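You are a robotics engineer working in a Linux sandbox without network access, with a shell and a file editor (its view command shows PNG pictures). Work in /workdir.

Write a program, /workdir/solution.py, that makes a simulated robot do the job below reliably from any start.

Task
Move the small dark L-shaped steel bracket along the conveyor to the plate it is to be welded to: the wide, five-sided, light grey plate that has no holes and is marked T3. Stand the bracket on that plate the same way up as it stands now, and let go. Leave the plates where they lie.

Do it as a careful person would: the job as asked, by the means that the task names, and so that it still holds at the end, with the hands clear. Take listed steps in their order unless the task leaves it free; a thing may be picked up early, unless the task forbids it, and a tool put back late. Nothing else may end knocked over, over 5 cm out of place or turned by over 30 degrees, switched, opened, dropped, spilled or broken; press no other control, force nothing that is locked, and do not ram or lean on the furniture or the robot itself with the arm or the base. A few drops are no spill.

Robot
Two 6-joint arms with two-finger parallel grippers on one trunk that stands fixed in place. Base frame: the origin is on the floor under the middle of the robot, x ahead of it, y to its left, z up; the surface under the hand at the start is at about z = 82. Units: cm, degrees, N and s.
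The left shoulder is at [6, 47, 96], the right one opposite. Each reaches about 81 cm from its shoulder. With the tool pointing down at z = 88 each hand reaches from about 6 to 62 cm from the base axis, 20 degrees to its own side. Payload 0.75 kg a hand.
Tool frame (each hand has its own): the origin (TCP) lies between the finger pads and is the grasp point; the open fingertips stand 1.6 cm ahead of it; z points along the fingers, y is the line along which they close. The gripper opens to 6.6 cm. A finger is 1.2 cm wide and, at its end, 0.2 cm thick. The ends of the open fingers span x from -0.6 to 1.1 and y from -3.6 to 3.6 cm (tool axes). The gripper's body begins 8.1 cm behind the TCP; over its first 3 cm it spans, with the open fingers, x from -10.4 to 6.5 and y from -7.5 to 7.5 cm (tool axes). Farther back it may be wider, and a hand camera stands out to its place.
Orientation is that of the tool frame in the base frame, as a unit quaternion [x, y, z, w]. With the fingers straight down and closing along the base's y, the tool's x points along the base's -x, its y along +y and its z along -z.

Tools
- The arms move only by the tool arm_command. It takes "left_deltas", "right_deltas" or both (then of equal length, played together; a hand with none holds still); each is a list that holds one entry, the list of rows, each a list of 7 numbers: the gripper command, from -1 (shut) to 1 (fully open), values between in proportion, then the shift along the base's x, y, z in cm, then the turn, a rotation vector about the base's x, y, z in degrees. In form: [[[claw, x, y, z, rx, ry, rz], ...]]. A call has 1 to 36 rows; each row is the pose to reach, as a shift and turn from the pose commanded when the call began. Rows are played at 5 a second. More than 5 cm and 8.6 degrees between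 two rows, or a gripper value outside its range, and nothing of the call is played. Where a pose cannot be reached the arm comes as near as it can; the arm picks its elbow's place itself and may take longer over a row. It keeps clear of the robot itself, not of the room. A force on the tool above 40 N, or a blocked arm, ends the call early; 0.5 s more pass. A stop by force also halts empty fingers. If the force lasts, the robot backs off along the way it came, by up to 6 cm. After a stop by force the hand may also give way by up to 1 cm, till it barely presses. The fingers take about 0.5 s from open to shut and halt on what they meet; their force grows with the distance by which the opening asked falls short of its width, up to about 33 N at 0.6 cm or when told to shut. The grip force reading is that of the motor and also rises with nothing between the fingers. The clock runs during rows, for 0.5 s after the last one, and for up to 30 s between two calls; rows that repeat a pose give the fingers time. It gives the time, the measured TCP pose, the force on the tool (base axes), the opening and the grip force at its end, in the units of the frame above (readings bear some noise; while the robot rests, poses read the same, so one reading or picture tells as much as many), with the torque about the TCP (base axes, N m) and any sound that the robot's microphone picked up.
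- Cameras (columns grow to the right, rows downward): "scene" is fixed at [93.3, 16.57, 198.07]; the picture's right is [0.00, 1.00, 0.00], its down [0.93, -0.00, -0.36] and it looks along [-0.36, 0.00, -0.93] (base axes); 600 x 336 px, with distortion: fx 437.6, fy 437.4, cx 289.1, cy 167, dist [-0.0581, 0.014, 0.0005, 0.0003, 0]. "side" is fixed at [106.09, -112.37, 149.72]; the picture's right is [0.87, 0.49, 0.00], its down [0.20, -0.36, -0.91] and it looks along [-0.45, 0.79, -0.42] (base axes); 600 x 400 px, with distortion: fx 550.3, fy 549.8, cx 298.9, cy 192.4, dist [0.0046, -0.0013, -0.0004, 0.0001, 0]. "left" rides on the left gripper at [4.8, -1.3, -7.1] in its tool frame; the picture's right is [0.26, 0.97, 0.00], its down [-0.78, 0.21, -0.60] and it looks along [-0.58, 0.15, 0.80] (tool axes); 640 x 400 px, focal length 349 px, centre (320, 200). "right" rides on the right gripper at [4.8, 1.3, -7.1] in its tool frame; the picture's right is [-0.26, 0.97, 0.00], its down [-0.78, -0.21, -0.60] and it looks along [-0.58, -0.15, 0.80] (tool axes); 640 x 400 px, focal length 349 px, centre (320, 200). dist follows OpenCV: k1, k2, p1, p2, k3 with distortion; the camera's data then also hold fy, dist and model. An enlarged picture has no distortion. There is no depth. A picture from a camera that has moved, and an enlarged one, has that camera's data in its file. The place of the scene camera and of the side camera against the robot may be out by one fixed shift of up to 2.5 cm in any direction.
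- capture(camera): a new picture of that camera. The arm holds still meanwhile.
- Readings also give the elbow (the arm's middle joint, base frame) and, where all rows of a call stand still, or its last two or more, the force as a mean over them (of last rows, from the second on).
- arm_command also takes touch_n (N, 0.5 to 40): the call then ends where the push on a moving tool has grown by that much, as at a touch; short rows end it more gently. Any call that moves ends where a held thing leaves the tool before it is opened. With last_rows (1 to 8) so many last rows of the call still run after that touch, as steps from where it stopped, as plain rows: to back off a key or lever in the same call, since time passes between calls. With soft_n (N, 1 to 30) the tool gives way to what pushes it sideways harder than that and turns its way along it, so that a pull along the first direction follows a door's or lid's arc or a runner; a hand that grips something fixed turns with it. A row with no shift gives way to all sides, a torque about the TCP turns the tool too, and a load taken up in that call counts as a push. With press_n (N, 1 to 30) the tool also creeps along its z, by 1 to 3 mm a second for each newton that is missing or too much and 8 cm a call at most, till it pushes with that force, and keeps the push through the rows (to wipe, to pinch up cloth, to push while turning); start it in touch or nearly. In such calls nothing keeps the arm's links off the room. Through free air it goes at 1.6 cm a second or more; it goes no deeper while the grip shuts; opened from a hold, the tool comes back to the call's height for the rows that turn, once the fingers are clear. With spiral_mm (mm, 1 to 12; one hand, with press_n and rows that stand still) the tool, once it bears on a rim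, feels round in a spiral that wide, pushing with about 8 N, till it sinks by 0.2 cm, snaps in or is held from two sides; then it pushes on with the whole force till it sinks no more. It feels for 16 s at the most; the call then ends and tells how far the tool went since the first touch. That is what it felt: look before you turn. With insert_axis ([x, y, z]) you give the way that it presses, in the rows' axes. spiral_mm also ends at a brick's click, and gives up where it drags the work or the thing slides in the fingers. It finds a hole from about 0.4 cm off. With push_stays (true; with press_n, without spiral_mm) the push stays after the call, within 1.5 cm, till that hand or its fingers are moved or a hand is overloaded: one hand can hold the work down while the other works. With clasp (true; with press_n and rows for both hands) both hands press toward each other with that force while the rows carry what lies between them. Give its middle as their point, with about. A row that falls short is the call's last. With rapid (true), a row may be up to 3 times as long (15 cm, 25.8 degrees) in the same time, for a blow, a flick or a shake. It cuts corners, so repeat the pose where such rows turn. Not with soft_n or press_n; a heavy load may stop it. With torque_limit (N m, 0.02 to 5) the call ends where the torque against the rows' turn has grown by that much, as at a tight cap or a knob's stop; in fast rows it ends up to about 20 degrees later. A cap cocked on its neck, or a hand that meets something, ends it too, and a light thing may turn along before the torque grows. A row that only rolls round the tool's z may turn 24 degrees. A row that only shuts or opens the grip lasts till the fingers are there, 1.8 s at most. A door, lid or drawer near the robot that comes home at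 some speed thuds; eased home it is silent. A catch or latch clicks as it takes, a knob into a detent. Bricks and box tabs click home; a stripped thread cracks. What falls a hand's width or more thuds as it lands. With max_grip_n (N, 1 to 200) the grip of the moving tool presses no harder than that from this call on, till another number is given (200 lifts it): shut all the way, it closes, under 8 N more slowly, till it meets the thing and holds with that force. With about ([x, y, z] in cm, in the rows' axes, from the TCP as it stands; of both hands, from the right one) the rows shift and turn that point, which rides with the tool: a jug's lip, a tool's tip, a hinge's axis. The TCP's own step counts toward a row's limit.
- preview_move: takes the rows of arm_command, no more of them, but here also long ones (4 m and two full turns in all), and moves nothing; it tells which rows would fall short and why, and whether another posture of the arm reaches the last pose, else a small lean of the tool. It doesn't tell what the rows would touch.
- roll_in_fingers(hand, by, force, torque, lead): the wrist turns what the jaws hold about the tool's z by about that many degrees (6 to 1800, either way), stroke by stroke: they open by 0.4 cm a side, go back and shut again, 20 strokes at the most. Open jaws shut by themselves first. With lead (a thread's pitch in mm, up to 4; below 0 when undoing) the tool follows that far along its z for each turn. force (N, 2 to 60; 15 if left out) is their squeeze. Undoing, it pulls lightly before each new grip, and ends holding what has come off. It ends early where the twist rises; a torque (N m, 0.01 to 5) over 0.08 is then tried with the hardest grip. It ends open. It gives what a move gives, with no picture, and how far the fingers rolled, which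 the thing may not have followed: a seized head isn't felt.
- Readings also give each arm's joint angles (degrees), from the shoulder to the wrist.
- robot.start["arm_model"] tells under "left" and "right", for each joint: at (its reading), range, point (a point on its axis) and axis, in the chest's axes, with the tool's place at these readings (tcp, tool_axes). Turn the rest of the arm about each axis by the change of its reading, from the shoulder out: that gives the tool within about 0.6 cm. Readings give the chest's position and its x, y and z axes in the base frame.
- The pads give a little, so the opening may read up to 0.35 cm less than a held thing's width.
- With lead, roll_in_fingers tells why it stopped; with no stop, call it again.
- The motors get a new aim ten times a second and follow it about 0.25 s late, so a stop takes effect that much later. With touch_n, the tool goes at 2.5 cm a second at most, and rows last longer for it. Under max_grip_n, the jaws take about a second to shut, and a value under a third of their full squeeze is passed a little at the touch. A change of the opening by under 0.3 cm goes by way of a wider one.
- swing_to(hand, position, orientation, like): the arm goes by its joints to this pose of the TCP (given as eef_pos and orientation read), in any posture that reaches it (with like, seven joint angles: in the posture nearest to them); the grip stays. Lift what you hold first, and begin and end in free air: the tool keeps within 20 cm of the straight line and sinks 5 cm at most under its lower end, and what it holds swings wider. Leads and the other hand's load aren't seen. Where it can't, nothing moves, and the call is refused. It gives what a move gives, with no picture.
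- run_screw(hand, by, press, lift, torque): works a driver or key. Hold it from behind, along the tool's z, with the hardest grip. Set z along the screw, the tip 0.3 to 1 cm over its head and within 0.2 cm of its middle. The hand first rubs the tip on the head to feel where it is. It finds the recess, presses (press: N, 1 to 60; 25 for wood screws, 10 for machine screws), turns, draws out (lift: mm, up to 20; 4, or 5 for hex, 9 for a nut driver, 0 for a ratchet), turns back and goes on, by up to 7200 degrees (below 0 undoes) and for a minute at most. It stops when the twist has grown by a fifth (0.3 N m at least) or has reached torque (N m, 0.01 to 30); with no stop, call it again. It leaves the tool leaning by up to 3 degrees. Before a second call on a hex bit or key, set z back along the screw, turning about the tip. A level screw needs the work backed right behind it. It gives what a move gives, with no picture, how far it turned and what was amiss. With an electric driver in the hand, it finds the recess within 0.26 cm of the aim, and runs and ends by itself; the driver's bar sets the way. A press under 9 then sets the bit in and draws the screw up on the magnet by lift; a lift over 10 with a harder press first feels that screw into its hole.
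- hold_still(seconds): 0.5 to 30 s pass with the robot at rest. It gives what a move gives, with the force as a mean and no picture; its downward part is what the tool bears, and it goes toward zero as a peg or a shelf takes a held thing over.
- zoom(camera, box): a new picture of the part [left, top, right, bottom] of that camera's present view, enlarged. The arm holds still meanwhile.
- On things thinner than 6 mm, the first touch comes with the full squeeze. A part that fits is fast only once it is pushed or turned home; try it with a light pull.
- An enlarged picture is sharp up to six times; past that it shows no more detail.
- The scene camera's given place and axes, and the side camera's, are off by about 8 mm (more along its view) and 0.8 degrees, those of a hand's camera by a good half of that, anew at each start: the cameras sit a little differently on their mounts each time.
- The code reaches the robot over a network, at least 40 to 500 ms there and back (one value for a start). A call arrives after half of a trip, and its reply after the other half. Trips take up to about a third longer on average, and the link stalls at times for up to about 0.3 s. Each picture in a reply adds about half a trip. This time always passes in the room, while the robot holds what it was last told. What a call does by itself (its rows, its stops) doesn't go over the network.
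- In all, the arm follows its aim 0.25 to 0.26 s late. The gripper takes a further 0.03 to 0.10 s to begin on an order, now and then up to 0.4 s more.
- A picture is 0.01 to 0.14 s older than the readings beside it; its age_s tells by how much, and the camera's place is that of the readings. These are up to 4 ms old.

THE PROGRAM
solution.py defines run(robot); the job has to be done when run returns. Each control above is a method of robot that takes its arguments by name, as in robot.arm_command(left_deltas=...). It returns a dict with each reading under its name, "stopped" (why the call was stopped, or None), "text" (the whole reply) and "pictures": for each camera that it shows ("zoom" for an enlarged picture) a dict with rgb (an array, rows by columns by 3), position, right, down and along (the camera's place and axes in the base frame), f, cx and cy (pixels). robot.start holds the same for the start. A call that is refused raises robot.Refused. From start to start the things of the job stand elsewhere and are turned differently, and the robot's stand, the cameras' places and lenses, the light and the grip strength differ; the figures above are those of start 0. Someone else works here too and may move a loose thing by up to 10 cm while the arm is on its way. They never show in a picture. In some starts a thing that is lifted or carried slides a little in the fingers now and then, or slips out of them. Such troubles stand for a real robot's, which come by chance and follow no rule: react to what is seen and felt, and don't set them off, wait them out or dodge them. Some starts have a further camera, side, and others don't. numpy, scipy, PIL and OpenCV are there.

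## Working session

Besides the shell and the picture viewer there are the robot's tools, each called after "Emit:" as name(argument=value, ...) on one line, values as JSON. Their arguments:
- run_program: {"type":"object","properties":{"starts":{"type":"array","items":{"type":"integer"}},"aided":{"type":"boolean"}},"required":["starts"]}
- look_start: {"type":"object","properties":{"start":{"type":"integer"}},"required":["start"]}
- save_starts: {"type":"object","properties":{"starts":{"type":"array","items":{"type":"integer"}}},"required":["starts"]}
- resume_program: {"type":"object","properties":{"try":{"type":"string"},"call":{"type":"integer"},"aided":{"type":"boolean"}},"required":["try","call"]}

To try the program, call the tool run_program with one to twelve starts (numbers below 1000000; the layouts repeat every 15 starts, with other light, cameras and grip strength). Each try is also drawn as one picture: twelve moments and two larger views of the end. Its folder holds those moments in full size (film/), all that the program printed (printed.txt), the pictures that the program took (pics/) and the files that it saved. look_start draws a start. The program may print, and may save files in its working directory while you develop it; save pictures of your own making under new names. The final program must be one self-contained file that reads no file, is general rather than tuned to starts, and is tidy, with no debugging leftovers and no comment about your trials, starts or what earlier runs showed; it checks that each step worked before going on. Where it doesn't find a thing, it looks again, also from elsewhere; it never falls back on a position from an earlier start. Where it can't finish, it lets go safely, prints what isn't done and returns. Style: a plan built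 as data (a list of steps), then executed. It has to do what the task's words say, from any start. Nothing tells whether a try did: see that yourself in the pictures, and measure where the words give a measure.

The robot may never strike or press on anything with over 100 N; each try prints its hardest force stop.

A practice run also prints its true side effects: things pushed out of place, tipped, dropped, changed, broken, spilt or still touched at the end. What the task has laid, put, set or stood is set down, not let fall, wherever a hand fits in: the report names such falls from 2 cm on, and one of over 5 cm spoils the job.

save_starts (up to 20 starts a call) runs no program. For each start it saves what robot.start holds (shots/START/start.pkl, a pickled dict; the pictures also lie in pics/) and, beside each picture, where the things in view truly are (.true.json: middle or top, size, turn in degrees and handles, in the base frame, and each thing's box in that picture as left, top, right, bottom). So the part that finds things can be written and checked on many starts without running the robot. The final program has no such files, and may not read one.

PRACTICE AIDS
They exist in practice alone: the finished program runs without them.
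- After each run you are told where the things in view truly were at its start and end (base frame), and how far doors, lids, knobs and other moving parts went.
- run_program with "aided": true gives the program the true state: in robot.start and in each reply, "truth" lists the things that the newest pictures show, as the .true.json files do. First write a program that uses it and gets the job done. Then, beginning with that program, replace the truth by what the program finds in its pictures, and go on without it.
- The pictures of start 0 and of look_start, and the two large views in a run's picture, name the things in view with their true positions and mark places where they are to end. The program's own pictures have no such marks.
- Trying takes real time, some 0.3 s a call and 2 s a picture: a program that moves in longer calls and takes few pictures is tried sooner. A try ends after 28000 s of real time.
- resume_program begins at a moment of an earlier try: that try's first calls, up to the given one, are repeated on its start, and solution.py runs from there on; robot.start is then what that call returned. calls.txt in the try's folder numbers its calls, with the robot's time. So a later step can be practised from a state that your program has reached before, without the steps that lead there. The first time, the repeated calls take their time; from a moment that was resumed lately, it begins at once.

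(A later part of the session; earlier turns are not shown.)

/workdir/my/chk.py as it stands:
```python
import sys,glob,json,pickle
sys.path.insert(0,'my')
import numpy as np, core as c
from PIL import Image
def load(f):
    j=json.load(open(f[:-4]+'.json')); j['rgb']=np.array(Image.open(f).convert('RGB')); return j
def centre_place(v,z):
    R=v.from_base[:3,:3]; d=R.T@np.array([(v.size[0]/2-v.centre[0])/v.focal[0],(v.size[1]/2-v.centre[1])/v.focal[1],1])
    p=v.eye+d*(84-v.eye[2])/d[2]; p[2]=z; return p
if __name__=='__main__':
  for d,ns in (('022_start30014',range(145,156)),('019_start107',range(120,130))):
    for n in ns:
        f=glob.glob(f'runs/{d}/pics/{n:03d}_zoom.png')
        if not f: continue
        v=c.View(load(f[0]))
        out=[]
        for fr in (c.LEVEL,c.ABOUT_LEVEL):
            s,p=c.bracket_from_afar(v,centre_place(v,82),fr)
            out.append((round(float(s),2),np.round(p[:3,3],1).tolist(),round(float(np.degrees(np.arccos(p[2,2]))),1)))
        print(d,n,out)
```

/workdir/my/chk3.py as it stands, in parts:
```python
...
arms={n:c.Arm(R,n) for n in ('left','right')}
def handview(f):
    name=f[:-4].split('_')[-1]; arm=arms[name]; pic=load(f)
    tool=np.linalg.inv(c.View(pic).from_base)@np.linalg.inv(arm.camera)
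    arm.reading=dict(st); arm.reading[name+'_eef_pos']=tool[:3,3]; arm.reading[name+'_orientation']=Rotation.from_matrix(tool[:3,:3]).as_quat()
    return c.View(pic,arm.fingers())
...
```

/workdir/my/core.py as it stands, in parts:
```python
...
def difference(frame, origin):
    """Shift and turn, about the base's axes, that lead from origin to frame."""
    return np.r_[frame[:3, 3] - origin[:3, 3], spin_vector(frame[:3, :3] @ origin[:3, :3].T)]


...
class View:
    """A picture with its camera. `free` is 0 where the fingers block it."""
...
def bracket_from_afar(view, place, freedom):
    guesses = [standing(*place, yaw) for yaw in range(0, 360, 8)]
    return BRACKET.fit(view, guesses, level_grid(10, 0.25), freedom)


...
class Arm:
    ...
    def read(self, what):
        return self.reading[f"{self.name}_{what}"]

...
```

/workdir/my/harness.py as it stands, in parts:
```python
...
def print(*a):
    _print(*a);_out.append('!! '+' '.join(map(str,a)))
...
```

Emit:
run_program(starts=[123008,123009,123010,123011,123012,123013,123014,123015,123016,123017,123018,123019])

```text
start 123008: the program ran to its end; ended at 160 s after 104 calls; force stops 0; side effects: none; picture: runs/024_start123008/film.png
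truly, at the start (base frame, cm): angle cleat middle [45.2, 33.6, 85.0], turned 38.0 degrees; corner tab plate middle [59.7, -25.5, 82.3], turned -49.0 degrees
truly, at the end (base frame, cm): angle cleat middle [56.9, -26.0, 85.6], turned -45.0 degrees; corner tab plate middle [59.7, -25.5, 82.3], turned -49.0 degrees; narrow bright flat bar middle [57.4, -71.4, 82.3], turned 126.0 degrees
Setback: could not straddle its upright leg: the bracket is no longer under the hand
Done: the bracket stands on the plate and the hands are clear.

start 123009: the program ran to its end; ended at 168 s after 100 calls; force stops 0; side effects: none; picture: runs/024_start123009/film.png
truly, at the start (base frame, cm): angle cleat middle [36.9, 14.3, 85.0], turned -49.0 degrees; corner tab plate middle [59.7, -30.5, 82.3], turned -49.0 degrees
truly, at the end (base frame, cm): angle cleat middle [58.0, -31.5, 85.6], turned -50.0 degrees; corner tab plate middle [59.7, -30.5, 82.3], turned -49.0 degrees; narrow bright flat bar middle [57.4, -76.4, 82.3], turned 126.0 degrees
Setback: could not straddle its upright leg: the bracket is no longer under the hand
Done: the bracket stands on the plate and the hands are clear.

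start 123010: the program ran to its end; ended at 127 s after 87 calls; force stops 0; side effects: none; picture: runs/024_start123010/film.png
truly, at the start (base frame, cm): angle cleat middle [54.6, 11.7, 85.0], turned -17.0 degrees; corner tab plate middle [59.7, -25.5, 82.3], turned -49.0 degrees; wire brush middle [74.5, 62.1, 84.0], turned 180.0 degrees
truly, at the end (base frame, cm): angle cleat middle [57.1, -26.7, 85.6], turned -53.0 degrees; corner tab plate middle [59.7, -25.5, 82.3], turned -49.0 degrees; narrow bright flat bar middle [57.4, -71.4, 82.3], turned 126.0 degrees
Done: the bracket stands on the plate and the hands are clear.

start 123011: the program ran to its end; ended at 143 s after 91 calls; force stops 0; side effects: none; picture: runs/024_start123011/film.png
truly, at the start (base frame, cm): angle cleat middle [51.6, 22.0, 85.0], turned -35.0 degrees; corner tab plate middle [59.7, -20.5, 82.3], turned -49.0 degrees
truly, at the end (base frame, cm): angle cleat middle [56.9, -19.4, 85.6], turned -33.0 degrees; corner tab plate middle [59.7, -20.5, 82.3], turned -49.0 degrees; narrow bright flat bar middle [57.4, -66.4, 82.3], turned 126.0 degrees
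Done: the bracket stands on the plate and the hands are clear.

start 123012: the program ran to its end; ended at 145 s after 92 calls; force stops 0; side effects: none; picture: runs/024_start123012/film.png
truly, at the start (base frame, cm): angle cleat middle [48.0, 33.0, 85.0], turned -41.0 degrees; corner tab plate middle [59.7, -25.5, 82.3], turned -49.0 degrees
truly, at the end (base frame, cm): angle cleat middle [57.4, -25.7, 85.6], turned -47.0 degrees; corner tab plate middle [59.7, -25.5, 82.3], turned -49.0 degrees; narrow bright flat bar middle [57.4, -71.4, 82.3], turned 126.0 degrees
Done: the bracket stands on the plate and the hands are clear.

start 123013: the program ran to its end; ended at 222 s after 116 calls; force stops 0; side effects: none; picture: runs/024_start123013/film.png
truly, at the start (base frame, cm): angle cleat middle [35.4, 26.9, 85.0], turned -113.0 degrees; corner tab plate middle [59.7, -25.5, 82.3], turned -49.0 degrees
truly, at the end (base frame, cm): angle cleat middle [58.3, -25.6, 85.6], turned -51.0 degrees; corner tab plate middle [59.7, -25.5, 82.3], turned -49.0 degrees; narrow bright flat bar middle [57.4, -71.4, 82.3], turned 126.0 degrees
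Setback: could not lift it: stopped in row 5 (left hand): the held thing left the tool; the commanded pose is now the measured one
Done: the bracket stands on the plate and the hands are clear.

start 123014: the program ran to its end; ended at 130 s after 88 calls; force stops 0; side effects: none; picture: runs/024_start123014/film.png
truly, at the start (base frame, cm): angle cleat middle [39.5, 16.8, 85.0], turned -46.0 degrees; corner tab plate middle [59.7, -20.5, 82.3], turned -49.0 degrees
truly, at the end (base frame, cm): angle cleat middle [58.7, -20.6, 85.6], turned -37.0 degrees; corner tab plate middle [59.7, -20.5, 82.3], turned -49.0 degrees; narrow bright flat bar middle [57.4, -66.4, 82.3], turned 126.0 degrees
Done: the bracket stands on the plate and the hands are clear.

start 123015: the program ran to its end; ended at 118 s after 86 calls; force stops 0; side effects: none; picture: runs/024_start123015/film.png
truly, at the start (base frame, cm): angle cleat middle [56.0, 7.6, 85.0], turned 38.0 degrees; corner tab plate middle [59.7, -25.5, 82.3], turned -49.0 degrees; wire brush middle [74.5, 50.5, 84.0], turned 180.0 degrees
truly, at the end (base frame, cm): angle cleat middle [57.7, -25.5, 85.6], turned -53.0 degrees; corner tab plate middle [59.7, -25.5, 82.3], turned -49.0 degrees; narrow bright flat bar middle [57.4, -71.4, 82.3], turned 126.0 degrees
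Done: the bracket stands on the plate and the hands are clear.

start 123016: the program ran to its end; ended at 134 s after 87 calls; force stops 0; side effects: none; picture: runs/024_start123016/film.png
truly, at the start (base frame, cm): angle cleat middle [39.3, 20.7, 85.0], turned 70.0 degrees; corner tab plate middle [59.7, -25.5, 82.3], turned -49.0 degrees
truly, at the end (base frame, cm): angle cleat middle [58.4, -24.4, 85.6], turned -47.0 degrees; corner tab plate middle [59.7, -25.5, 82.3], turned -49.0 degrees; narrow bright flat bar middle [57.4, -71.4, 82.3], turned 126.0 degrees
Done: the bracket stands on the plate and the hands are clear.

start 123017: the program ran to its end; ended at 125 s after 88 calls; force stops 0; side effects: none; picture: runs/024_start123017/film.png
truly, at the start (base frame, cm): angle cleat middle [55.2, 4.4, 85.0], turned 8.0 degrees; corner tab plate middle [64.7, -25.5, 82.3], turned -49.0 degrees
truly, at the end (base frame, cm): angle cleat middle [62.5, -25.5, 85.6], turned -40.0 degrees; corner tab plate middle [64.7, -25.5, 82.3], turned -49.0 degrees; narrow bright flat bar middle [62.4, -71.4, 82.3], turned 126.0 degrees
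Done: the bracket stands on the plate and the hands are clear.

start 123018: the program ran to its end; ended at 155 s after 99 calls; force stops 0; side effects: none; picture: runs/024_start123018/film.png
truly, at the start (base frame, cm): angle cleat middle [42.3, 19.4, 85.0], turned 23.0 degrees; corner tab plate middle [64.7, -25.5, 82.3], turned -49.0 degrees
truly, at the end (base frame, cm): angle cleat middle [62.5, -25.9, 85.6], turned -52.0 degrees; corner tab plate middle [64.7, -25.5, 82.3], turned -49.0 degrees; narrow bright flat bar middle [62.4, -71.4, 82.3], turned 126.0 degrees
Setback: could not straddle its upright leg: the bracket is no longer under the hand
Done: the bracket stands on the plate and the hands are clear.

start 123019: the program ran to its end; ended at 125 s after 89 calls; force stops 0; side effects: none; picture: runs/024_start123019/film.png
truly, at the start (base frame, cm): angle cleat middle [36.8, 21.1, 85.0], turned -56.0 degrees; corner tab plate middle [59.7, -25.5, 82.3], turned -49.0 degrees
truly, at the end (base frame, cm): angle cleat middle [58.7, -26.7, 85.6], turned -53.0 degrees; corner tab plate middle [59.7, -25.5, 82.3], turned -49.0 degrees; narrow bright flat bar middle [57.4, -71.4, 82.3], turned 126.0 degrees
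Done: the bracket stands on the plate and the hands are clear.
```

Emit:
run_program(starts=[240005,240006,240007,240008,240009,240010,240011,240012,240013,240014,240015,240016])

```text
start 240005: the program ran to its end; ended at 176 s after 88 calls; force stops 0; side effects: none; picture: runs/025_start240005/film.png
truly, at the start (base frame, cm): angle cleat middle [37.5, 15.5, 85.0], turned -80.0 degrees; corner tab plate middle [59.7, -25.5, 82.3], turned -49.0 degrees
truly, at the end (base frame, cm): angle cleat middle [57.0, -25.4, 85.6], turned -50.0 degrees; corner tab plate middle [59.7, -25.5, 82.3], turned -49.0 degrees; narrow bright flat bar middle [57.4, -71.4, 82.3], turned 126.0 degrees
Done: the bracket stands on the plate and the hands are clear.

start 240006: the program ran to its end; ended at 159 s after 104 calls; force stops 0; side effects: none; picture: runs/025_start240006/film.png
truly, at the start (base frame, cm): angle cleat middle [58.7, 28.4, 85.0], turned 59.0 degrees; corner tab plate middle [59.7, -20.5, 82.3], turned -49.0 degrees
truly, at the end (base frame, cm): angle cleat middle [57.4, -17.9, 85.6], turned -36.0 degrees; corner tab plate middle [59.7, -20.5, 82.3], turned -49.0 degrees; narrow bright flat bar middle [57.4, -66.4, 82.3], turned 126.0 degrees
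Setback: could not straddle its upright leg: the bracket is no longer under the hand
Done: the bracket stands on the plate and the hands are clear.

start 240007: the program ran to its end; ended at 150 s after 88 calls; force stops 0; side effects: none; picture: runs/025_start240007/film.png
truly, at the start (base frame, cm): angle cleat middle [39.5, 20.9, 85.0], turned -159.0 degrees; corner tab plate middle [59.7, -30.5, 82.3], turned -49.0 degrees
truly, at the end (base frame, cm): angle cleat middle [57.4, -29.3, 85.6], turned -51.0 degrees; corner tab plate middle [59.7, -30.5, 82.3], turned -49.0 degrees; narrow bright flat bar middle [57.4, -76.4, 82.3], turned 126.0 degrees
Done: the bracket stands on the plate and the hands are clear.

start 240008: the program ran to its end; ended at 151 s after 90 calls; force stops 0; side effects: none; picture: runs/025_start240008/film.png
truly, at the start (base frame, cm): angle cleat middle [45.2, 33.6, 85.0], turned 37.0 degrees; corner tab plate middle [59.7, -25.5, 82.3], turned -49.0 degrees
truly, at the end (base frame, cm): angle cleat middle [57.0, -23.3, 85.6], turned -37.0 degrees; corner tab plate middle [59.7, -25.5, 82.3], turned -49.0 degrees; narrow bright flat bar middle [57.4, -71.4, 82.3], turned 126.0 degrees
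Done: the bracket stands on the plate and the hands are clear.

start 240009: the program ran to its end; ended at 144 s after 95 calls; force stops 0; side effects: none; picture: runs/025_start240009/film.png
truly, at the start (base frame, cm): angle cleat middle [36.9, 14.3, 85.0], turned -49.0 degrees; corner tab plate middle [59.7, -30.5, 82.3], turned -49.0 degrees
truly, at the end (base frame, cm): angle cleat middle [58.8, -31.3, 85.6], turned -50.0 degrees; corner tab plate middle [59.7, -30.5, 82.3], turned -49.0 degrees; narrow bright flat bar middle [57.4, -76.4, 82.3], turned 126.0 degrees
Setback: could not look at the bracket from the left hand: the hand sees the bracket elsewhere
Done: the bracket stands on the plate and the hands are clear.

start 240010: the program ran to its end; ended at 135 s after 90 calls; force stops 0; side effects: none; picture: runs/025_start240010/film.png
truly, at the start (base frame, cm): angle cleat middle [54.6, 11.7, 85.0], turned -17.0 degrees; corner tab plate middle [59.7, -25.5, 82.3], turned -49.0 degrees; wire brush middle [74.5, 62.1, 84.0], turned 180.0 degrees
truly, at the end (base frame, cm): angle cleat middle [56.2, -26.0, 85.6], turned -52.0 degrees; corner tab plate middle [59.7, -25.5, 82.3], turned -49.0 degrees; narrow bright flat bar middle [57.4, -71.4, 82.3], turned 126.0 degrees
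Done: the bracket stands on the plate and the hands are clear.

start 240011: the program ran to its end; ended at 241 s after 126 calls; force stops 0; side effects: none; picture: runs/025_start240011/film.png
truly, at the start (base frame, cm): angle cleat middle [51.6, 22.0, 85.0], turned -35.0 degrees; corner tab plate middle [59.7, -20.5, 82.3], turned -49.0 degrees
truly, at the end (base frame, cm): angle cleat middle [56.4, -19.0, 85.6], turned 138.0 degrees; corner tab plate middle [59.7, -20.5, 82.3], turned -49.0 degrees; narrow bright flat bar middle [57.4, -66.4, 82.3], turned 126.0 degrees
Setback: could not look at the bracket from the left hand: the hand sees the bracket elsewhere
Done: the bracket stands on the plate and the hands are clear.

start 240012: the program ran to its end; ended at 170 s after 101 calls; force stops 0; side effects: none; picture: runs/025_start240012/film.png
truly, at the start (base frame, cm): angle cleat middle [48.0, 33.0, 85.0], turned -42.0 degrees; corner tab plate middle [59.7, -25.5, 82.3], turned -49.0 degrees
truly, at the end (base frame, cm): angle cleat middle [58.8, -27.7, 85.6], turned -47.0 degrees; corner tab plate middle [59.7, -25.5, 82.3], turned -49.0 degrees; narrow bright flat bar middle [57.4, -71.4, 82.3], turned 126.0 degrees
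Setback: could not straddle its upright leg: the bracket is no longer under the hand
Done: the bracket stands on the plate and the hands are clear.

start 240013: the program ran to its end; ended at 162 s after 88 calls; force stops 0; side effects: none; picture: runs/025_start240013/film.png
truly, at the start (base frame, cm): angle cleat middle [35.4, 26.9, 85.0], turned -113.0 degrees; corner tab plate middle [59.7, -25.5, 82.3], turned -49.0 degrees
truly, at the end (base frame, cm): angle cleat middle [57.3, -24.6, 85.6], turned -50.0 degrees; corner tab plate middle [59.7, -25.5, 82.3], turned -49.0 degrees; narrow bright flat bar middle [57.4, -71.4, 82.3], turned 126.0 degrees
Done: the bracket stands on the plate and the hands are clear.

start 240014: the program ran to its end; ended at 164 s after 100 calls; force stops 0; side effects: none; picture: runs/025_start240014/film.png
truly, at the start (base frame, cm): angle cleat middle [39.5, 16.8, 85.0], turned -46.0 degrees; corner tab plate middle [59.7, -20.5, 82.3], turned -49.0 degrees
truly, at the end (base frame, cm): angle cleat middle [58.6, -20.6, 85.6], turned -38.0 degrees; corner tab plate middle [59.7, -20.5, 82.3], turned -49.0 degrees; narrow bright flat bar middle [57.4, -66.4, 82.3], turned 126.0 degrees
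Setback: could not straddle its upright leg: the bracket is no longer under the hand
Done: the bracket stands on the plate and the hands are clear.

start 240015: the program ran to its end; ended at 137 s after 87 calls; force stops 0; side effects: none; picture: runs/025_start240015/film.png
truly, at the start (base frame, cm): angle cleat middle [56.0, 7.6, 85.0], turned 38.0 degrees; corner tab plate middle [59.7, -25.5, 82.3], turned -49.0 degrees; wire brush middle [74.5, 50.5, 84.0], turned 180.0 degrees
truly, at the end (base frame, cm): angle cleat middle [57.6, -25.0, 85.6], turned -53.0 degrees; corner tab plate middle [59.7, -25.5, 82.3], turned -49.0 degrees; narrow bright flat bar middle [57.4, -71.4, 82.3], turned 126.0 degrees
Done: the bracket stands on the plate and the hands are clear.

start 240016: the program ran to its end; ended at 150 s after 98 calls; force stops 0; side effects: none; picture: runs/025_start240016/film.png
truly, at the start (base frame, cm): angle cleat middle [39.3, 20.7, 85.0], turned 70.0 degrees; corner tab plate middle [59.7, -25.5, 82.3], turned -49.0 degrees
truly, at the end (base frame, cm): angle cleat middle [56.9, -25.6, 85.6], turned -47.0 degrees; corner tab plate middle [59.7, -25.5, 82.3], turned -49.0 degrees; narrow bright flat bar middle [57.4, -71.4, 82.3], turned 126.0 degrees
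Setback: could not straddle its upright leg: the bracket is no longer under the hand
Done: the bracket stands on the plate and the hands are clear.
```

Emit:
run_program(starts=[600002,600003,600004,600005,600006,600007,600008,600009,600010,600011,600012,600013])

```text
start 600002: the program ran to its end; ended at 138 s after 87 calls; force stops 0; side effects: none; picture: runs/026_start600002/film.png
truly, at the start (base frame, cm): angle cleat middle [55.2, 4.4, 85.0], turned 8.0 degrees; corner tab plate middle [64.7, -25.5, 82.3], turned -49.0 degrees
truly, at the end (base frame, cm): angle cleat middle [62.4, -24.9, 85.6], turned -48.0 degrees; corner tab plate middle [64.7, -25.5, 82.3], turned -49.0 degrees; narrow bright flat bar middle [62.4, -71.4, 82.3], turned 126.0 degrees
Done: the bracket stands on the plate and the hands are clear.

start 600003: the program ran to its end; ended at 154 s after 84 calls; force stops 0; side effects: none; picture: runs/026_start600003/film.png
truly, at the start (base frame, cm): angle cleat middle [42.3, 19.4, 85.0], turned 23.0 degrees; corner tab plate middle [64.7, -25.5, 82.3], turned -49.0 degrees
truly, at the end (base frame, cm): angle cleat middle [62.5, -25.0, 85.6], turned -39.0 degrees; corner tab plate middle [64.7, -25.5, 82.3], turned -49.0 degrees; narrow bright flat bar middle [62.4, -71.4, 82.3], turned 126.0 degrees
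Done: the bracket stands on the plate and the hands are clear.

start 600004: the program ran to its end; ended at 152 s after 86 calls; force stops 0; side effects: none; picture: runs/026_start600004/film.png
truly, at the start (base frame, cm): angle cleat middle [36.8, 21.1, 85.0], turned -56.0 degrees; corner tab plate middle [59.7, -25.5, 82.3], turned -49.0 degrees
truly, at the end (base frame, cm): angle cleat middle [57.7, -26.3, 85.6], turned -52.0 degrees; corner tab plate middle [59.7, -25.5, 82.3], turned -49.0 degrees; narrow bright flat bar middle [57.4, -71.4, 82.3], turned 126.0 degrees
Done: the bracket stands on the plate and the hands are clear.

start 600005: the program ran to its end; ended at 125 s after 87 calls; force stops 0; side effects: none; picture: runs/026_start600005/film.png
truly, at the start (base frame, cm): angle cleat middle [37.5, 15.5, 85.0], turned -80.0 degrees; corner tab plate middle [59.7, -25.5, 82.3], turned -49.0 degrees
truly, at the end (base frame, cm): angle cleat middle [55.4, -21.9, 85.6], turned -49.0 degrees; corner tab plate middle [59.7, -25.5, 82.3], turned -49.0 degrees; narrow bright flat bar middle [57.4, -71.4, 82.3], turned 126.0 degrees
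Done: the bracket stands on the plate and the hands are clear.

start 600006: the program ran to its end; ended at 156 s after 104 calls; force stops 0; side effects: none; picture: runs/026_start600006/film.png
truly, at the start (base frame, cm): angle cleat middle [58.7, 28.4, 85.0], turned 59.0 degrees; corner tab plate middle [59.7, -20.5, 82.3], turned -49.0 degrees
truly, at the end (base frame, cm): angle cleat middle [57.6, -19.4, 85.6], turned -35.0 degrees; corner tab plate middle [59.7, -20.5, 82.3], turned -49.0 degrees; narrow bright flat bar middle [57.4, -66.4, 82.3], turned 126.0 degrees
Setback: could not straddle its upright leg: the bracket is no longer under the hand
Done: the bracket stands on the plate and the hands are clear.

start 600007: the program ran to its end; ended at 161 s after 89 calls; force stops 0; side effects: none; picture: runs/026_start600007/film.png
truly, at the start (base frame, cm): angle cleat middle [39.5, 20.9, 85.0], turned -159.0 degrees; corner tab plate middle [59.7, -30.5, 82.3], turned -49.0 degrees
truly, at the end (base frame, cm): angle cleat middle [58.1, -30.1, 85.6], turned -51.0 degrees; corner tab plate middle [59.7, -30.5, 82.3], turned -49.0 degrees; narrow bright flat bar middle [57.4, -76.4, 82.3], turned 126.0 degrees
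Done: the bracket stands on the plate and the hands are clear.

start 600008: the program ran to its end; ended at 245 s after 145 calls; force stops 0; side effects: none; picture: runs/026_start600008/film.png
truly, at the start (base frame, cm): angle cleat middle [45.2, 33.6, 85.0], turned 37.0 degrees; corner tab plate middle [59.7, -25.5, 82.3], turned -49.0 degrees
truly, at the end (base frame, cm): angle cleat middle [56.3, -24.3, 85.6], turned -36.0 degrees; corner tab plate middle [59.7, -25.5, 82.3], turned -49.0 degrees; narrow bright flat bar middle [57.4, -71.4, 82.3], turned 126.0 degrees
Setback: could not lift it: the bracket has slid to the fingertips
Setback: could not carry it: stopped in row 7 (left hand): the held thing left the tool; the commanded pose is now the measured one
Done: the bracket stands on the plate and the hands are clear.

start 600009: the program ran to its end; ended at 246 s after 124 calls; force stops 0; side effects: none; picture: runs/026_start600009/film.png
truly, at the start (base frame, cm): angle cleat middle [36.9, 14.3, 85.0], turned -49.0 degrees; corner tab plate middle [59.7, -30.5, 82.3], turned -49.0 degrees
truly, at the end (base frame, cm): angle cleat middle [57.3, -31.5, 85.6], turned -59.0 degrees; corner tab plate middle [59.7, -30.5, 82.3], turned -49.0 degrees; narrow bright flat bar middle [57.4, -76.4, 82.3], turned 126.0 degrees
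Setback: could not look at the bracket from the right hand: the hand sees the bracket elsewhere
Setback: could not carry it: the bracket has slid to the fingertips
Done: the bracket stands on the plate and the hands are clear.

start 600010: the program ran to its end; ended at 245 s after 153 calls; force stops 0; side effects: none; picture: runs/026_start600010/film.png
truly, at the start (base frame, cm): angle cleat middle [54.6, 11.7, 85.0], turned -17.0 degrees; corner tab plate middle [59.7, -25.5, 82.3], turned -49.0 degrees
truly, at the end (base frame, cm): angle cleat middle [57.5, -26.0, 85.6], turned -51.0 degrees; corner tab plate middle [59.7, -25.5, 82.3], turned -49.0 degrees; narrow bright flat bar middle [57.4, -71.4, 82.3], turned 126.0 degrees
Setback: could not lift it: the bracket has slid to the fingertips
Setback: could not carry it: the bracket has slid to the fingertips
Done: the bracket stands on the plate and the hands are clear.

start 600011: the program ran to its end; ended at 131 s after 91 calls; force stops 0; side effects: none; picture: runs/026_start600011/film.png
truly, at the start (base frame, cm): angle cleat middle [51.6, 22.0, 85.0], turned -35.0 degrees; corner tab plate middle [59.7, -20.5, 82.3], turned -49.0 degrees; wire brush middle [74.5, 77.2, 84.0], turned 180.0 degrees
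truly, at the end (base frame, cm): angle cleat middle [57.0, -18.8, 85.6], turned -34.0 degrees; corner tab plate middle [59.7, -20.5, 82.3], turned -49.0 degrees; narrow bright flat bar middle [57.4, -66.4, 82.3], turned 126.0 degrees
Done: the bracket stands on the plate and the hands are clear.

start 600012: the program ran to its end; ended at 125 s after 91 calls; force stops 0; side effects: none; picture: runs/026_start600012/film.png
truly, at the start (base frame, cm): angle cleat middle [48.0, 33.0, 85.0], turned -41.0 degrees; corner tab plate middle [59.7, -25.5, 82.3], turned -49.0 degrees
truly, at the end (base frame, cm): angle cleat middle [57.6, -26.6, 85.6], turned -46.0 degrees; corner tab plate middle [59.7, -25.5, 82.3], turned -49.0 degrees; narrow bright flat bar middle [57.4, -71.4, 82.3], turned 126.0 degrees
Done: the bracket stands on the plate and the hands are clear.

start 600013: the program ran to its end; ended at 124 s after 88 calls; force stops 0; side effects: none; picture: runs/026_start600013/film.png
truly, at the start (base frame, cm): angle cleat middle [35.4, 26.9, 85.0], turned -113.0 degrees; corner tab plate middle [59.7, -25.5, 82.3], turned -49.0 degrees
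truly, at the end (base frame, cm): angle cleat middle [56.5, -24.1, 85.6], turned -50.0 degrees; corner tab plate middle [59.7, -25.5, 82.3], turned -49.0 degrees; narrow bright flat bar middle [57.4, -71.4, 82.3], turned 126.0 degrees
Done: the bracket stands on the plate and the hands are clear.
```

Emit:
run_program(starts=[900014,900015,900016,900017,900018,900019,900020,900021,900022,900023,900024,900025])

```text
start 900014: the program ran to its end; ended at 169 s after 88 calls; force stops 0; side effects: none; picture: runs/027_start900014/film.png
truly, at the start (base frame, cm): angle cleat middle [39.5, 16.8, 85.0], turned -46.0 degrees; corner tab plate middle [59.7, -20.5, 82.3], turned -49.0 degrees
truly, at the end (base frame, cm): angle cleat middle [58.1, -20.2, 85.6], turned -38.0 degrees; corner tab plate middle [59.7, -20.5, 82.3], turned -49.0 degrees; narrow bright flat bar middle [57.4, -66.4, 82.3], turned 126.0 degrees
Done: the bracket stands on the plate and the hands are clear.

start 900015: the program ran to its end; ended at 154 s after 89 calls; force stops 0; side effects: none; picture: runs/027_start900015/film.png
truly, at the start (base frame, cm): angle cleat middle [56.0, 7.6, 85.0], turned 38.0 degrees; corner tab plate middle [59.7, -25.5, 82.3], turned -49.0 degrees; wire brush middle [74.5, 50.5, 84.0], turned 180.0 degrees
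truly, at the end (base frame, cm): angle cleat middle [57.2, -26.7, 85.6], turned -54.0 degrees; corner tab plate middle [59.7, -25.5, 82.3], turned -49.0 degrees; narrow bright flat bar middle [57.4, -71.4, 82.3], turned 126.0 degrees
Done: the bracket stands on the plate and the hands are clear.

start 900016: the program ran to its end; ended at 130 s after 88 calls; force stops 0; side effects: none; picture: runs/027_start900016/film.png
truly, at the start (base frame, cm): angle cleat middle [39.3, 20.7, 85.0], turned 70.0 degrees; corner tab plate middle [59.7, -25.5, 82.3], turned -49.0 degrees
truly, at the end (base frame, cm): angle cleat middle [58.5, -25.0, 85.6], turned -48.0 degrees; corner tab plate middle [59.7, -25.5, 82.3], turned -49.0 degrees; narrow bright flat bar middle [57.4, -71.4, 82.3], turned 126.0 degrees
Done: the bracket stands on the plate and the hands are clear.

start 900017: the program ran to its end; ended at 132 s after 84 calls; force stops 0; side effects: none; picture: runs/027_start900017/film.png
truly, at the start (base frame, cm): angle cleat middle [55.2, 4.4, 85.0], turned 8.0 degrees; corner tab plate middle [64.7, -25.5, 82.3], turned -49.0 degrees
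truly, at the end (base frame, cm): angle cleat middle [61.8, -24.9, 85.6], turned -40.0 degrees; corner tab plate middle [64.7, -25.5, 82.3], turned -49.0 degrees; narrow bright flat bar middle [62.4, -71.4, 82.3], turned 126.0 degrees
Setback: could not carry it: the bracket has slid to the fingertips
Done: the bracket stands on the plate and the hands are clear.

start 900018: the program ran to its end; ended at 139 s after 89 calls; force stops 0; side effects: none; picture: runs/027_start900018/film.png
truly, at the start (base frame, cm): angle cleat middle [42.3, 19.4, 85.0], turned 23.0 degrees; corner tab plate middle [64.7, -25.5, 82.3], turned -49.0 degrees
truly, at the end (base frame, cm): angle cleat middle [61.4, -23.8, 85.6], turned -48.0 degrees; corner tab plate middle [64.7, -25.5, 82.3], turned -49.0 degrees; narrow bright flat bar middle [62.4, -71.4, 82.3], turned 126.0 degrees
Done: the bracket stands on the plate and the hands are clear.

start 900019: the program ran to its end; ended at 146 s after 98 calls; force stops 0; side effects: none; picture: runs/027_start900019/film.png
truly, at the start (base frame, cm): angle cleat middle [36.8, 21.1, 85.0], turned -56.0 degrees; corner tab plate middle [59.7, -25.5, 82.3], turned -49.0 degrees
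truly, at the end (base frame, cm): angle cleat middle [58.4, -26.1, 85.6], turned -52.0 degrees; corner tab plate middle [59.7, -25.5, 82.3], turned -49.0 degrees; narrow bright flat bar middle [57.4, -71.4, 82.3], turned 126.0 degrees
Setback: could not straddle its upright leg: the bracket is no longer under the hand
Done: the bracket stands on the plate and the hands are clear.

start 900020: the program ran to its end; ended at 125 s after 87 calls; force stops 0; side effects: none; picture: runs/027_start900020/film.png
truly, at the start (base frame, cm): angle cleat middle [37.5, 15.5, 85.0], turned -80.0 degrees; corner tab plate middle [59.7, -25.5, 82.3], turned -49.0 degrees
truly, at the end (base frame, cm): angle cleat middle [57.7, -24.8, 85.6], turned -51.0 degrees; corner tab plate middle [59.7, -25.5, 82.3], turned -49.0 degrees; narrow bright flat bar middle [57.4, -71.4, 82.3], turned 126.0 degrees
Done: the bracket stands on the plate and the hands are clear.

start 900021: the program ran to its end; ended at 131 s after 91 calls; force stops 0; side effects: none; picture: runs/027_start900021/film.png
truly, at the start (base frame, cm): angle cleat middle [58.7, 28.4, 85.0], turned 59.0 degrees; corner tab plate middle [59.7, -20.5, 82.3], turned -49.0 degrees
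truly, at the end (base frame, cm): angle cleat middle [58.8, -19.6, 85.6], turned -40.0 degrees; corner tab plate middle [59.7, -20.5, 82.3], turned -49.0 degrees; narrow bright flat bar middle [57.4, -66.4, 82.3], turned 126.0 degrees
Done: the bracket stands on the plate and the hands are clear.

start 900022: the program ran to its end; ended at 125 s after 88 calls; force stops 0; side effects: none; picture: runs/027_start900022/film.png
truly, at the start (base frame, cm): angle cleat middle [39.5, 20.9, 85.0], turned -159.0 degrees; corner tab plate middle [59.7, -30.5, 82.3], turned -49.0 degrees
truly, at the end (base frame, cm): angle cleat middle [58.4, -30.0, 85.6], turned -51.0 degrees; corner tab plate middle [59.7, -30.5, 82.3], turned -49.0 degrees; narrow bright flat bar middle [57.4, -76.4, 82.3], turned 126.0 degrees
Done: the bracket stands on the plate and the hands are clear.

start 900023: the program ran to its end; ended at 179 s after 97 calls; force stops 0; side effects: none; picture: runs/027_start900023/film.png
truly, at the start (base frame, cm): angle cleat middle [45.2, 33.6, 85.0], turned 37.0 degrees; corner tab plate middle [59.7, -25.5, 82.3], turned -49.0 degrees
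truly, at the end (base frame, cm): angle cleat middle [56.4, -25.3, 85.6], turned -26.0 degrees; corner tab plate middle [59.7, -25.5, 82.3], turned -49.0 degrees; narrow bright flat bar middle [57.4, -71.4, 82.3], turned 126.0 degrees
Setback: could not straddle its upright leg: the bracket is no longer under the hand
Done: the bracket stands on the plate and the hands are clear.

start 900024: the program ran to its end; ended at 142 s after 95 calls; force stops 0; side effects: none; picture: runs/027_start900024/film.png
truly, at the start (base frame, cm): angle cleat middle [36.9, 14.3, 85.0], turned -49.0 degrees; corner tab plate middle [59.7, -30.5, 82.3], turned -49.0 degrees
truly, at the end (base frame, cm): angle cleat middle [57.5, -29.0, 85.6], turned -49.0 degrees; corner tab plate middle [59.7, -30.5, 82.3], turned -49.0 degrees; narrow bright flat bar middle [57.4, -76.4, 82.3], turned 126.0 degrees
Setback: could not look at the bracket from the left hand: the hand sees the bracket elsewhere
Done: the bracket stands on the plate and the hands are clear.

start 900025: the program ran to its end; ended at 147 s after 91 calls; force stops 0; side effects: none; picture: runs/027_start900025/film.png
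truly, at the start (base frame, cm): angle cleat middle [54.6, 11.7, 85.0], turned -17.0 degrees; corner tab plate middle [59.7, -25.5, 82.3], turned -49.0 degrees
truly, at the end (base frame, cm): angle cleat middle [58.0, -26.4, 85.6], turned -56.0 degrees; corner tab plate middle [59.7, -25.5, 82.3], turned -49.0 degrees; narrow bright flat bar middle [57.4, -71.4, 82.3], turned 126.0 degrees
Done: the bracket stands on the plate and the hands are clear.
```

```bash
cd /workdir && python3 - <<'E'
import glob
from PIL import Image,ImageDraw
ds=sorted(glob.glob('runs/02[4-7]_start*'))
W=190
sheet=Image.new('RGB',(W*8,W*6))
out=slid=anyslip=moved=0
for i,d in enumerate(ds):
    f=sorted(glob.glob(d+'/pics/*_zoom.png'))[-1]
    im=Image.open(f).convert('RGB').resize((W,W)); ImageDraw.Draw(im).text((3,3),d.split('start')[1],fill=(255,255,0))
    sheet.paste(im,(W*(i%8),W*(i//8)))
    t=open(d+'/printed.txt').read()
    o='left the tool' in t or 'slipped out' in t; s='fingertips' in t or 'shifted' in t; m='elsewhere' in t or 'no longer' in t or 'not where' in t
    out+=o; slid+=s; anyslip+=o or s; moved+=m
    assert open(d+'/solution.py').read()==open('solution.py').read()
sheet.save('my/sheet.png')
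print(len(ds),'slipped out',out,'slid',slid,'either',anyslip,'not where seen',moved)
E
cmp my/core.py solution.py && grep -nE "truth|open\(|pickle|^import|^from" solution.py
```

```text
48 slipped out 2 slid 4 either 5 not where seen 14
11:from collections import namedtuple
12:from itertools import product
14:import cv2
15:import numpy as np
16:from scipy.spatial.transform import Rotation
```

View /workdir/my/sheet.png

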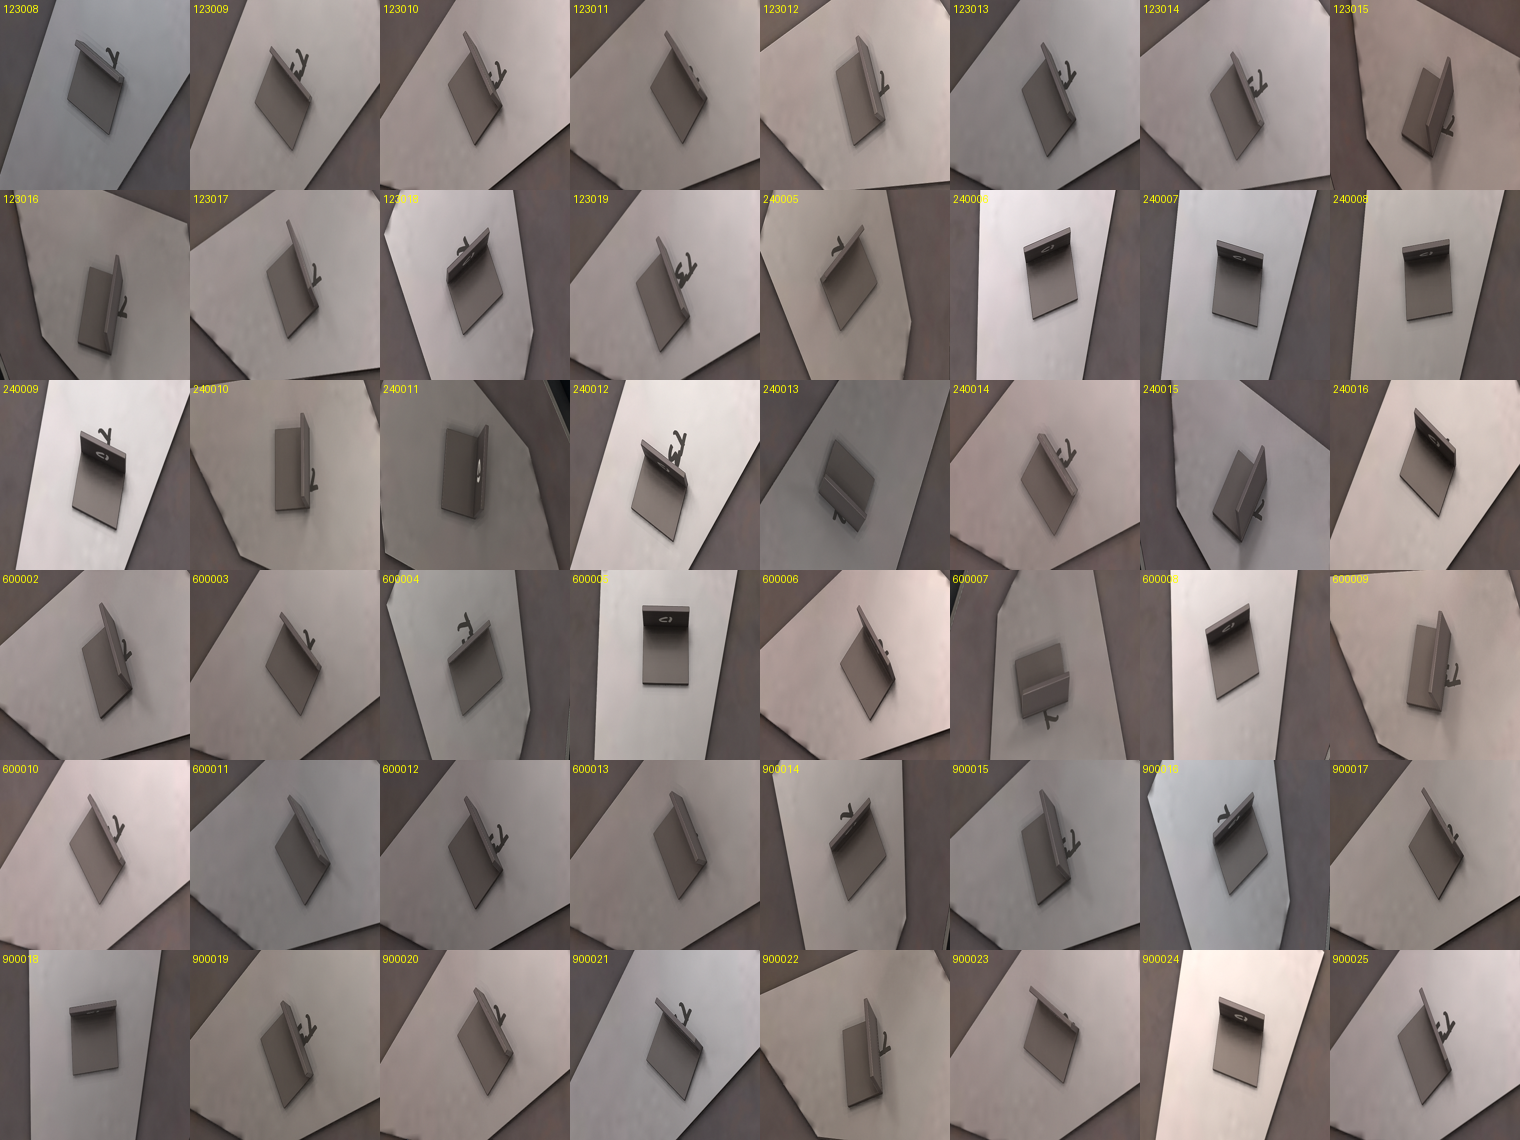

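View /workdir/runs/026_start600005/film.png

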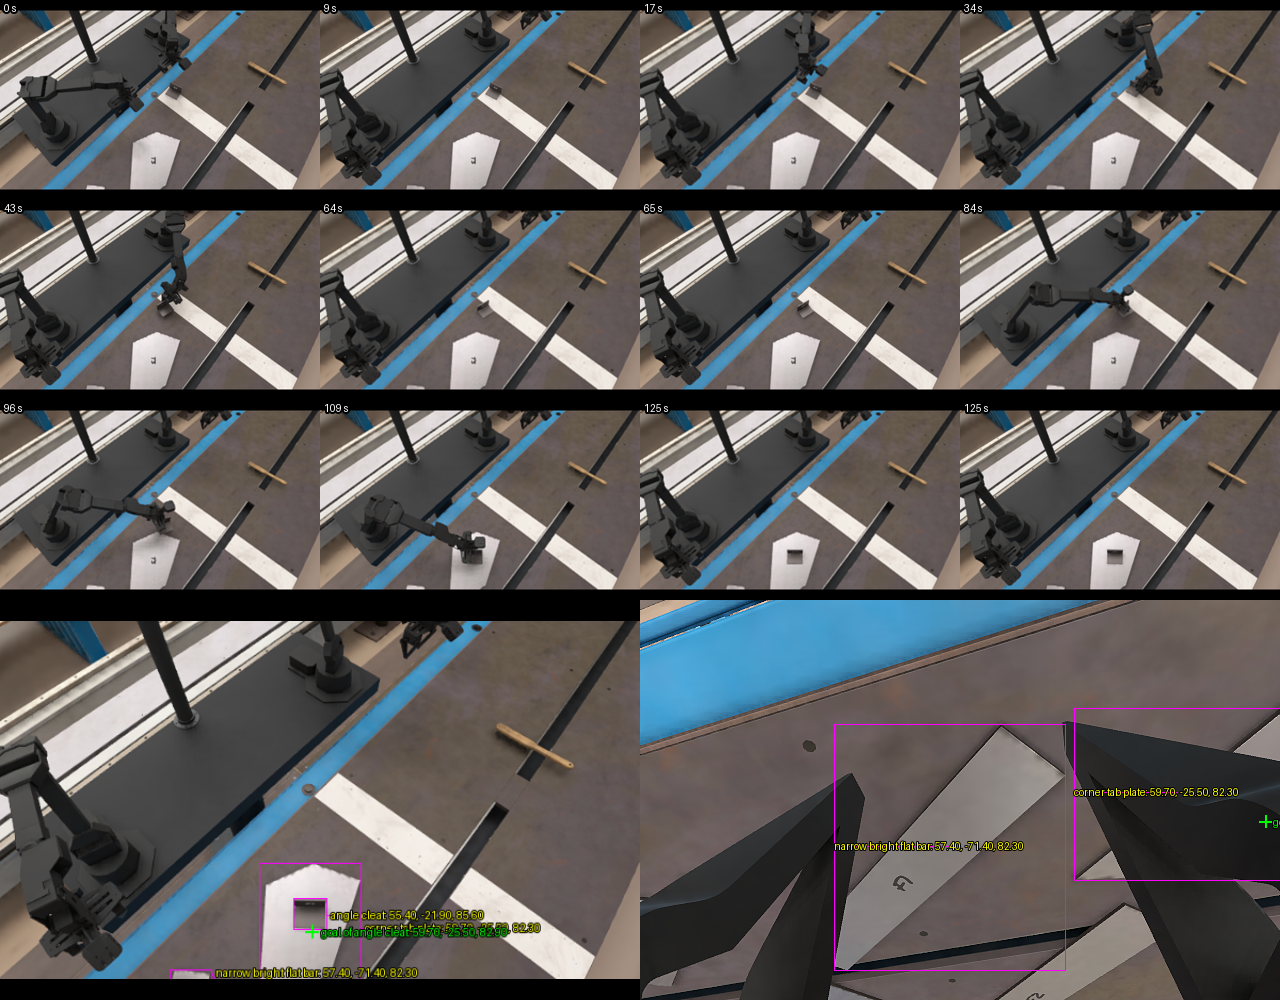

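```bash
cd /workdir && export OMP_NUM_THREADS=1 OPENBLAS_NUM_THREADS=1 && cat > my/chk6.py <<'E'
from chk3 import *
for d in sorted(glob.glob('runs/02[4-7]_start*')):
    t=open(d+'/printed.txt').read()
    if not ('elsewhere' in t or 'no longer' in t): continue
    fs=[f for f in sorted(glob.glob(d+'/pics/*.png')) if not f.split('/')[-1].startswith('000')]
    groups=[]
    for f in fs:
        k=f[:-4].split('_')[-1]
        if k=='scene': continue
        k='z' if k=='zoom' else 'h'
        if groups and groups[-1][0]==k: groups[-1][1].append(f)
        else: groups.append((k,[f]))
    def fit(g):
        r=[]
        for f in g:
            v=c.View(load(f)); r.append(c.bracket_from_afar(v,centre_place(v,82),c.LEVEL))
        return max(r,key=lambda x:x[0])[1]
    for i,(k,g) in enumerate(groups):
        if k=='h' and len(g)<=5:
            a,b=fit(groups[i-1][1]),fit(groups[i+1][1]); handview(g[-1]); arm=arms[g[-1][:-4].split('_')[-1]]
            print(d[9:],'hand pictures',len(g),'moved %.1f cm, turned %.0f'%(np.linalg.norm(c.difference(b,a)[:2]),c.difference(b,a)[5]),'TCP in bracket frame',(np.linalg.inv(a)@arm.pose)[:3,3])
E
python3 my/chk6.py
```

```text
start123008 hand pictures 2 moved 5.0 cm, turned -3 TCP in bracket frame [-2.8  8.7  9.3]
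start123009 hand pictures 2 moved 7.2 cm, turned -0 TCP in bracket frame [-3.6  6.4 10.9]
start123018 hand pictures 2 moved 5.1 cm, turned 2 TCP in bracket frame [-3.2  9.6 10.3]
start240006 hand pictures 2 moved 5.4 cm, turned 5 TCP in bracket frame [-2.8  8.1  8.3]
start240009 hand pictures 1 moved 0.1 cm, turned -1 TCP in bracket frame [-2.1  5.9 14.1]
start240011 hand pictures 1 moved 8.9 cm, turned 2 TCP in bracket frame [-6.3  7.9 10.9]
start240012 hand pictures 2 moved 9.8 cm, turned -2 TCP in bracket frame [-1.3 -1.8 10.1]
start240014 hand pictures 2 moved 8.6 cm, turned -3 TCP in bracket frame [-3.5  8.2 10.1]
start240016 hand pictures 2 moved 9.6 cm, turned 2 TCP in bracket frame [-4.1 12.1  9.9]
start600006 hand pictures 2 moved 6.8 cm, turned 0 TCP in bracket frame [-2.1  6.9  9.1]
start600009 hand pictures 1 moved 7.3 cm, turned -1 TCP in bracket frame [-3.9 -7.3 12.4]
start900019 hand pictures 2 moved 9.3 cm, turned -7 TCP in bracket frame [-3.  -1.1 11. ]
start900023 hand pictures 2 moved 8.2 cm, turned 0 TCP in bracket frame [-1.7 -9.5  9.5]
start900024 hand pictures 1 moved 0.1 cm, turned -0 TCP in bracket frame [-4.4  7.7 12.7]
```

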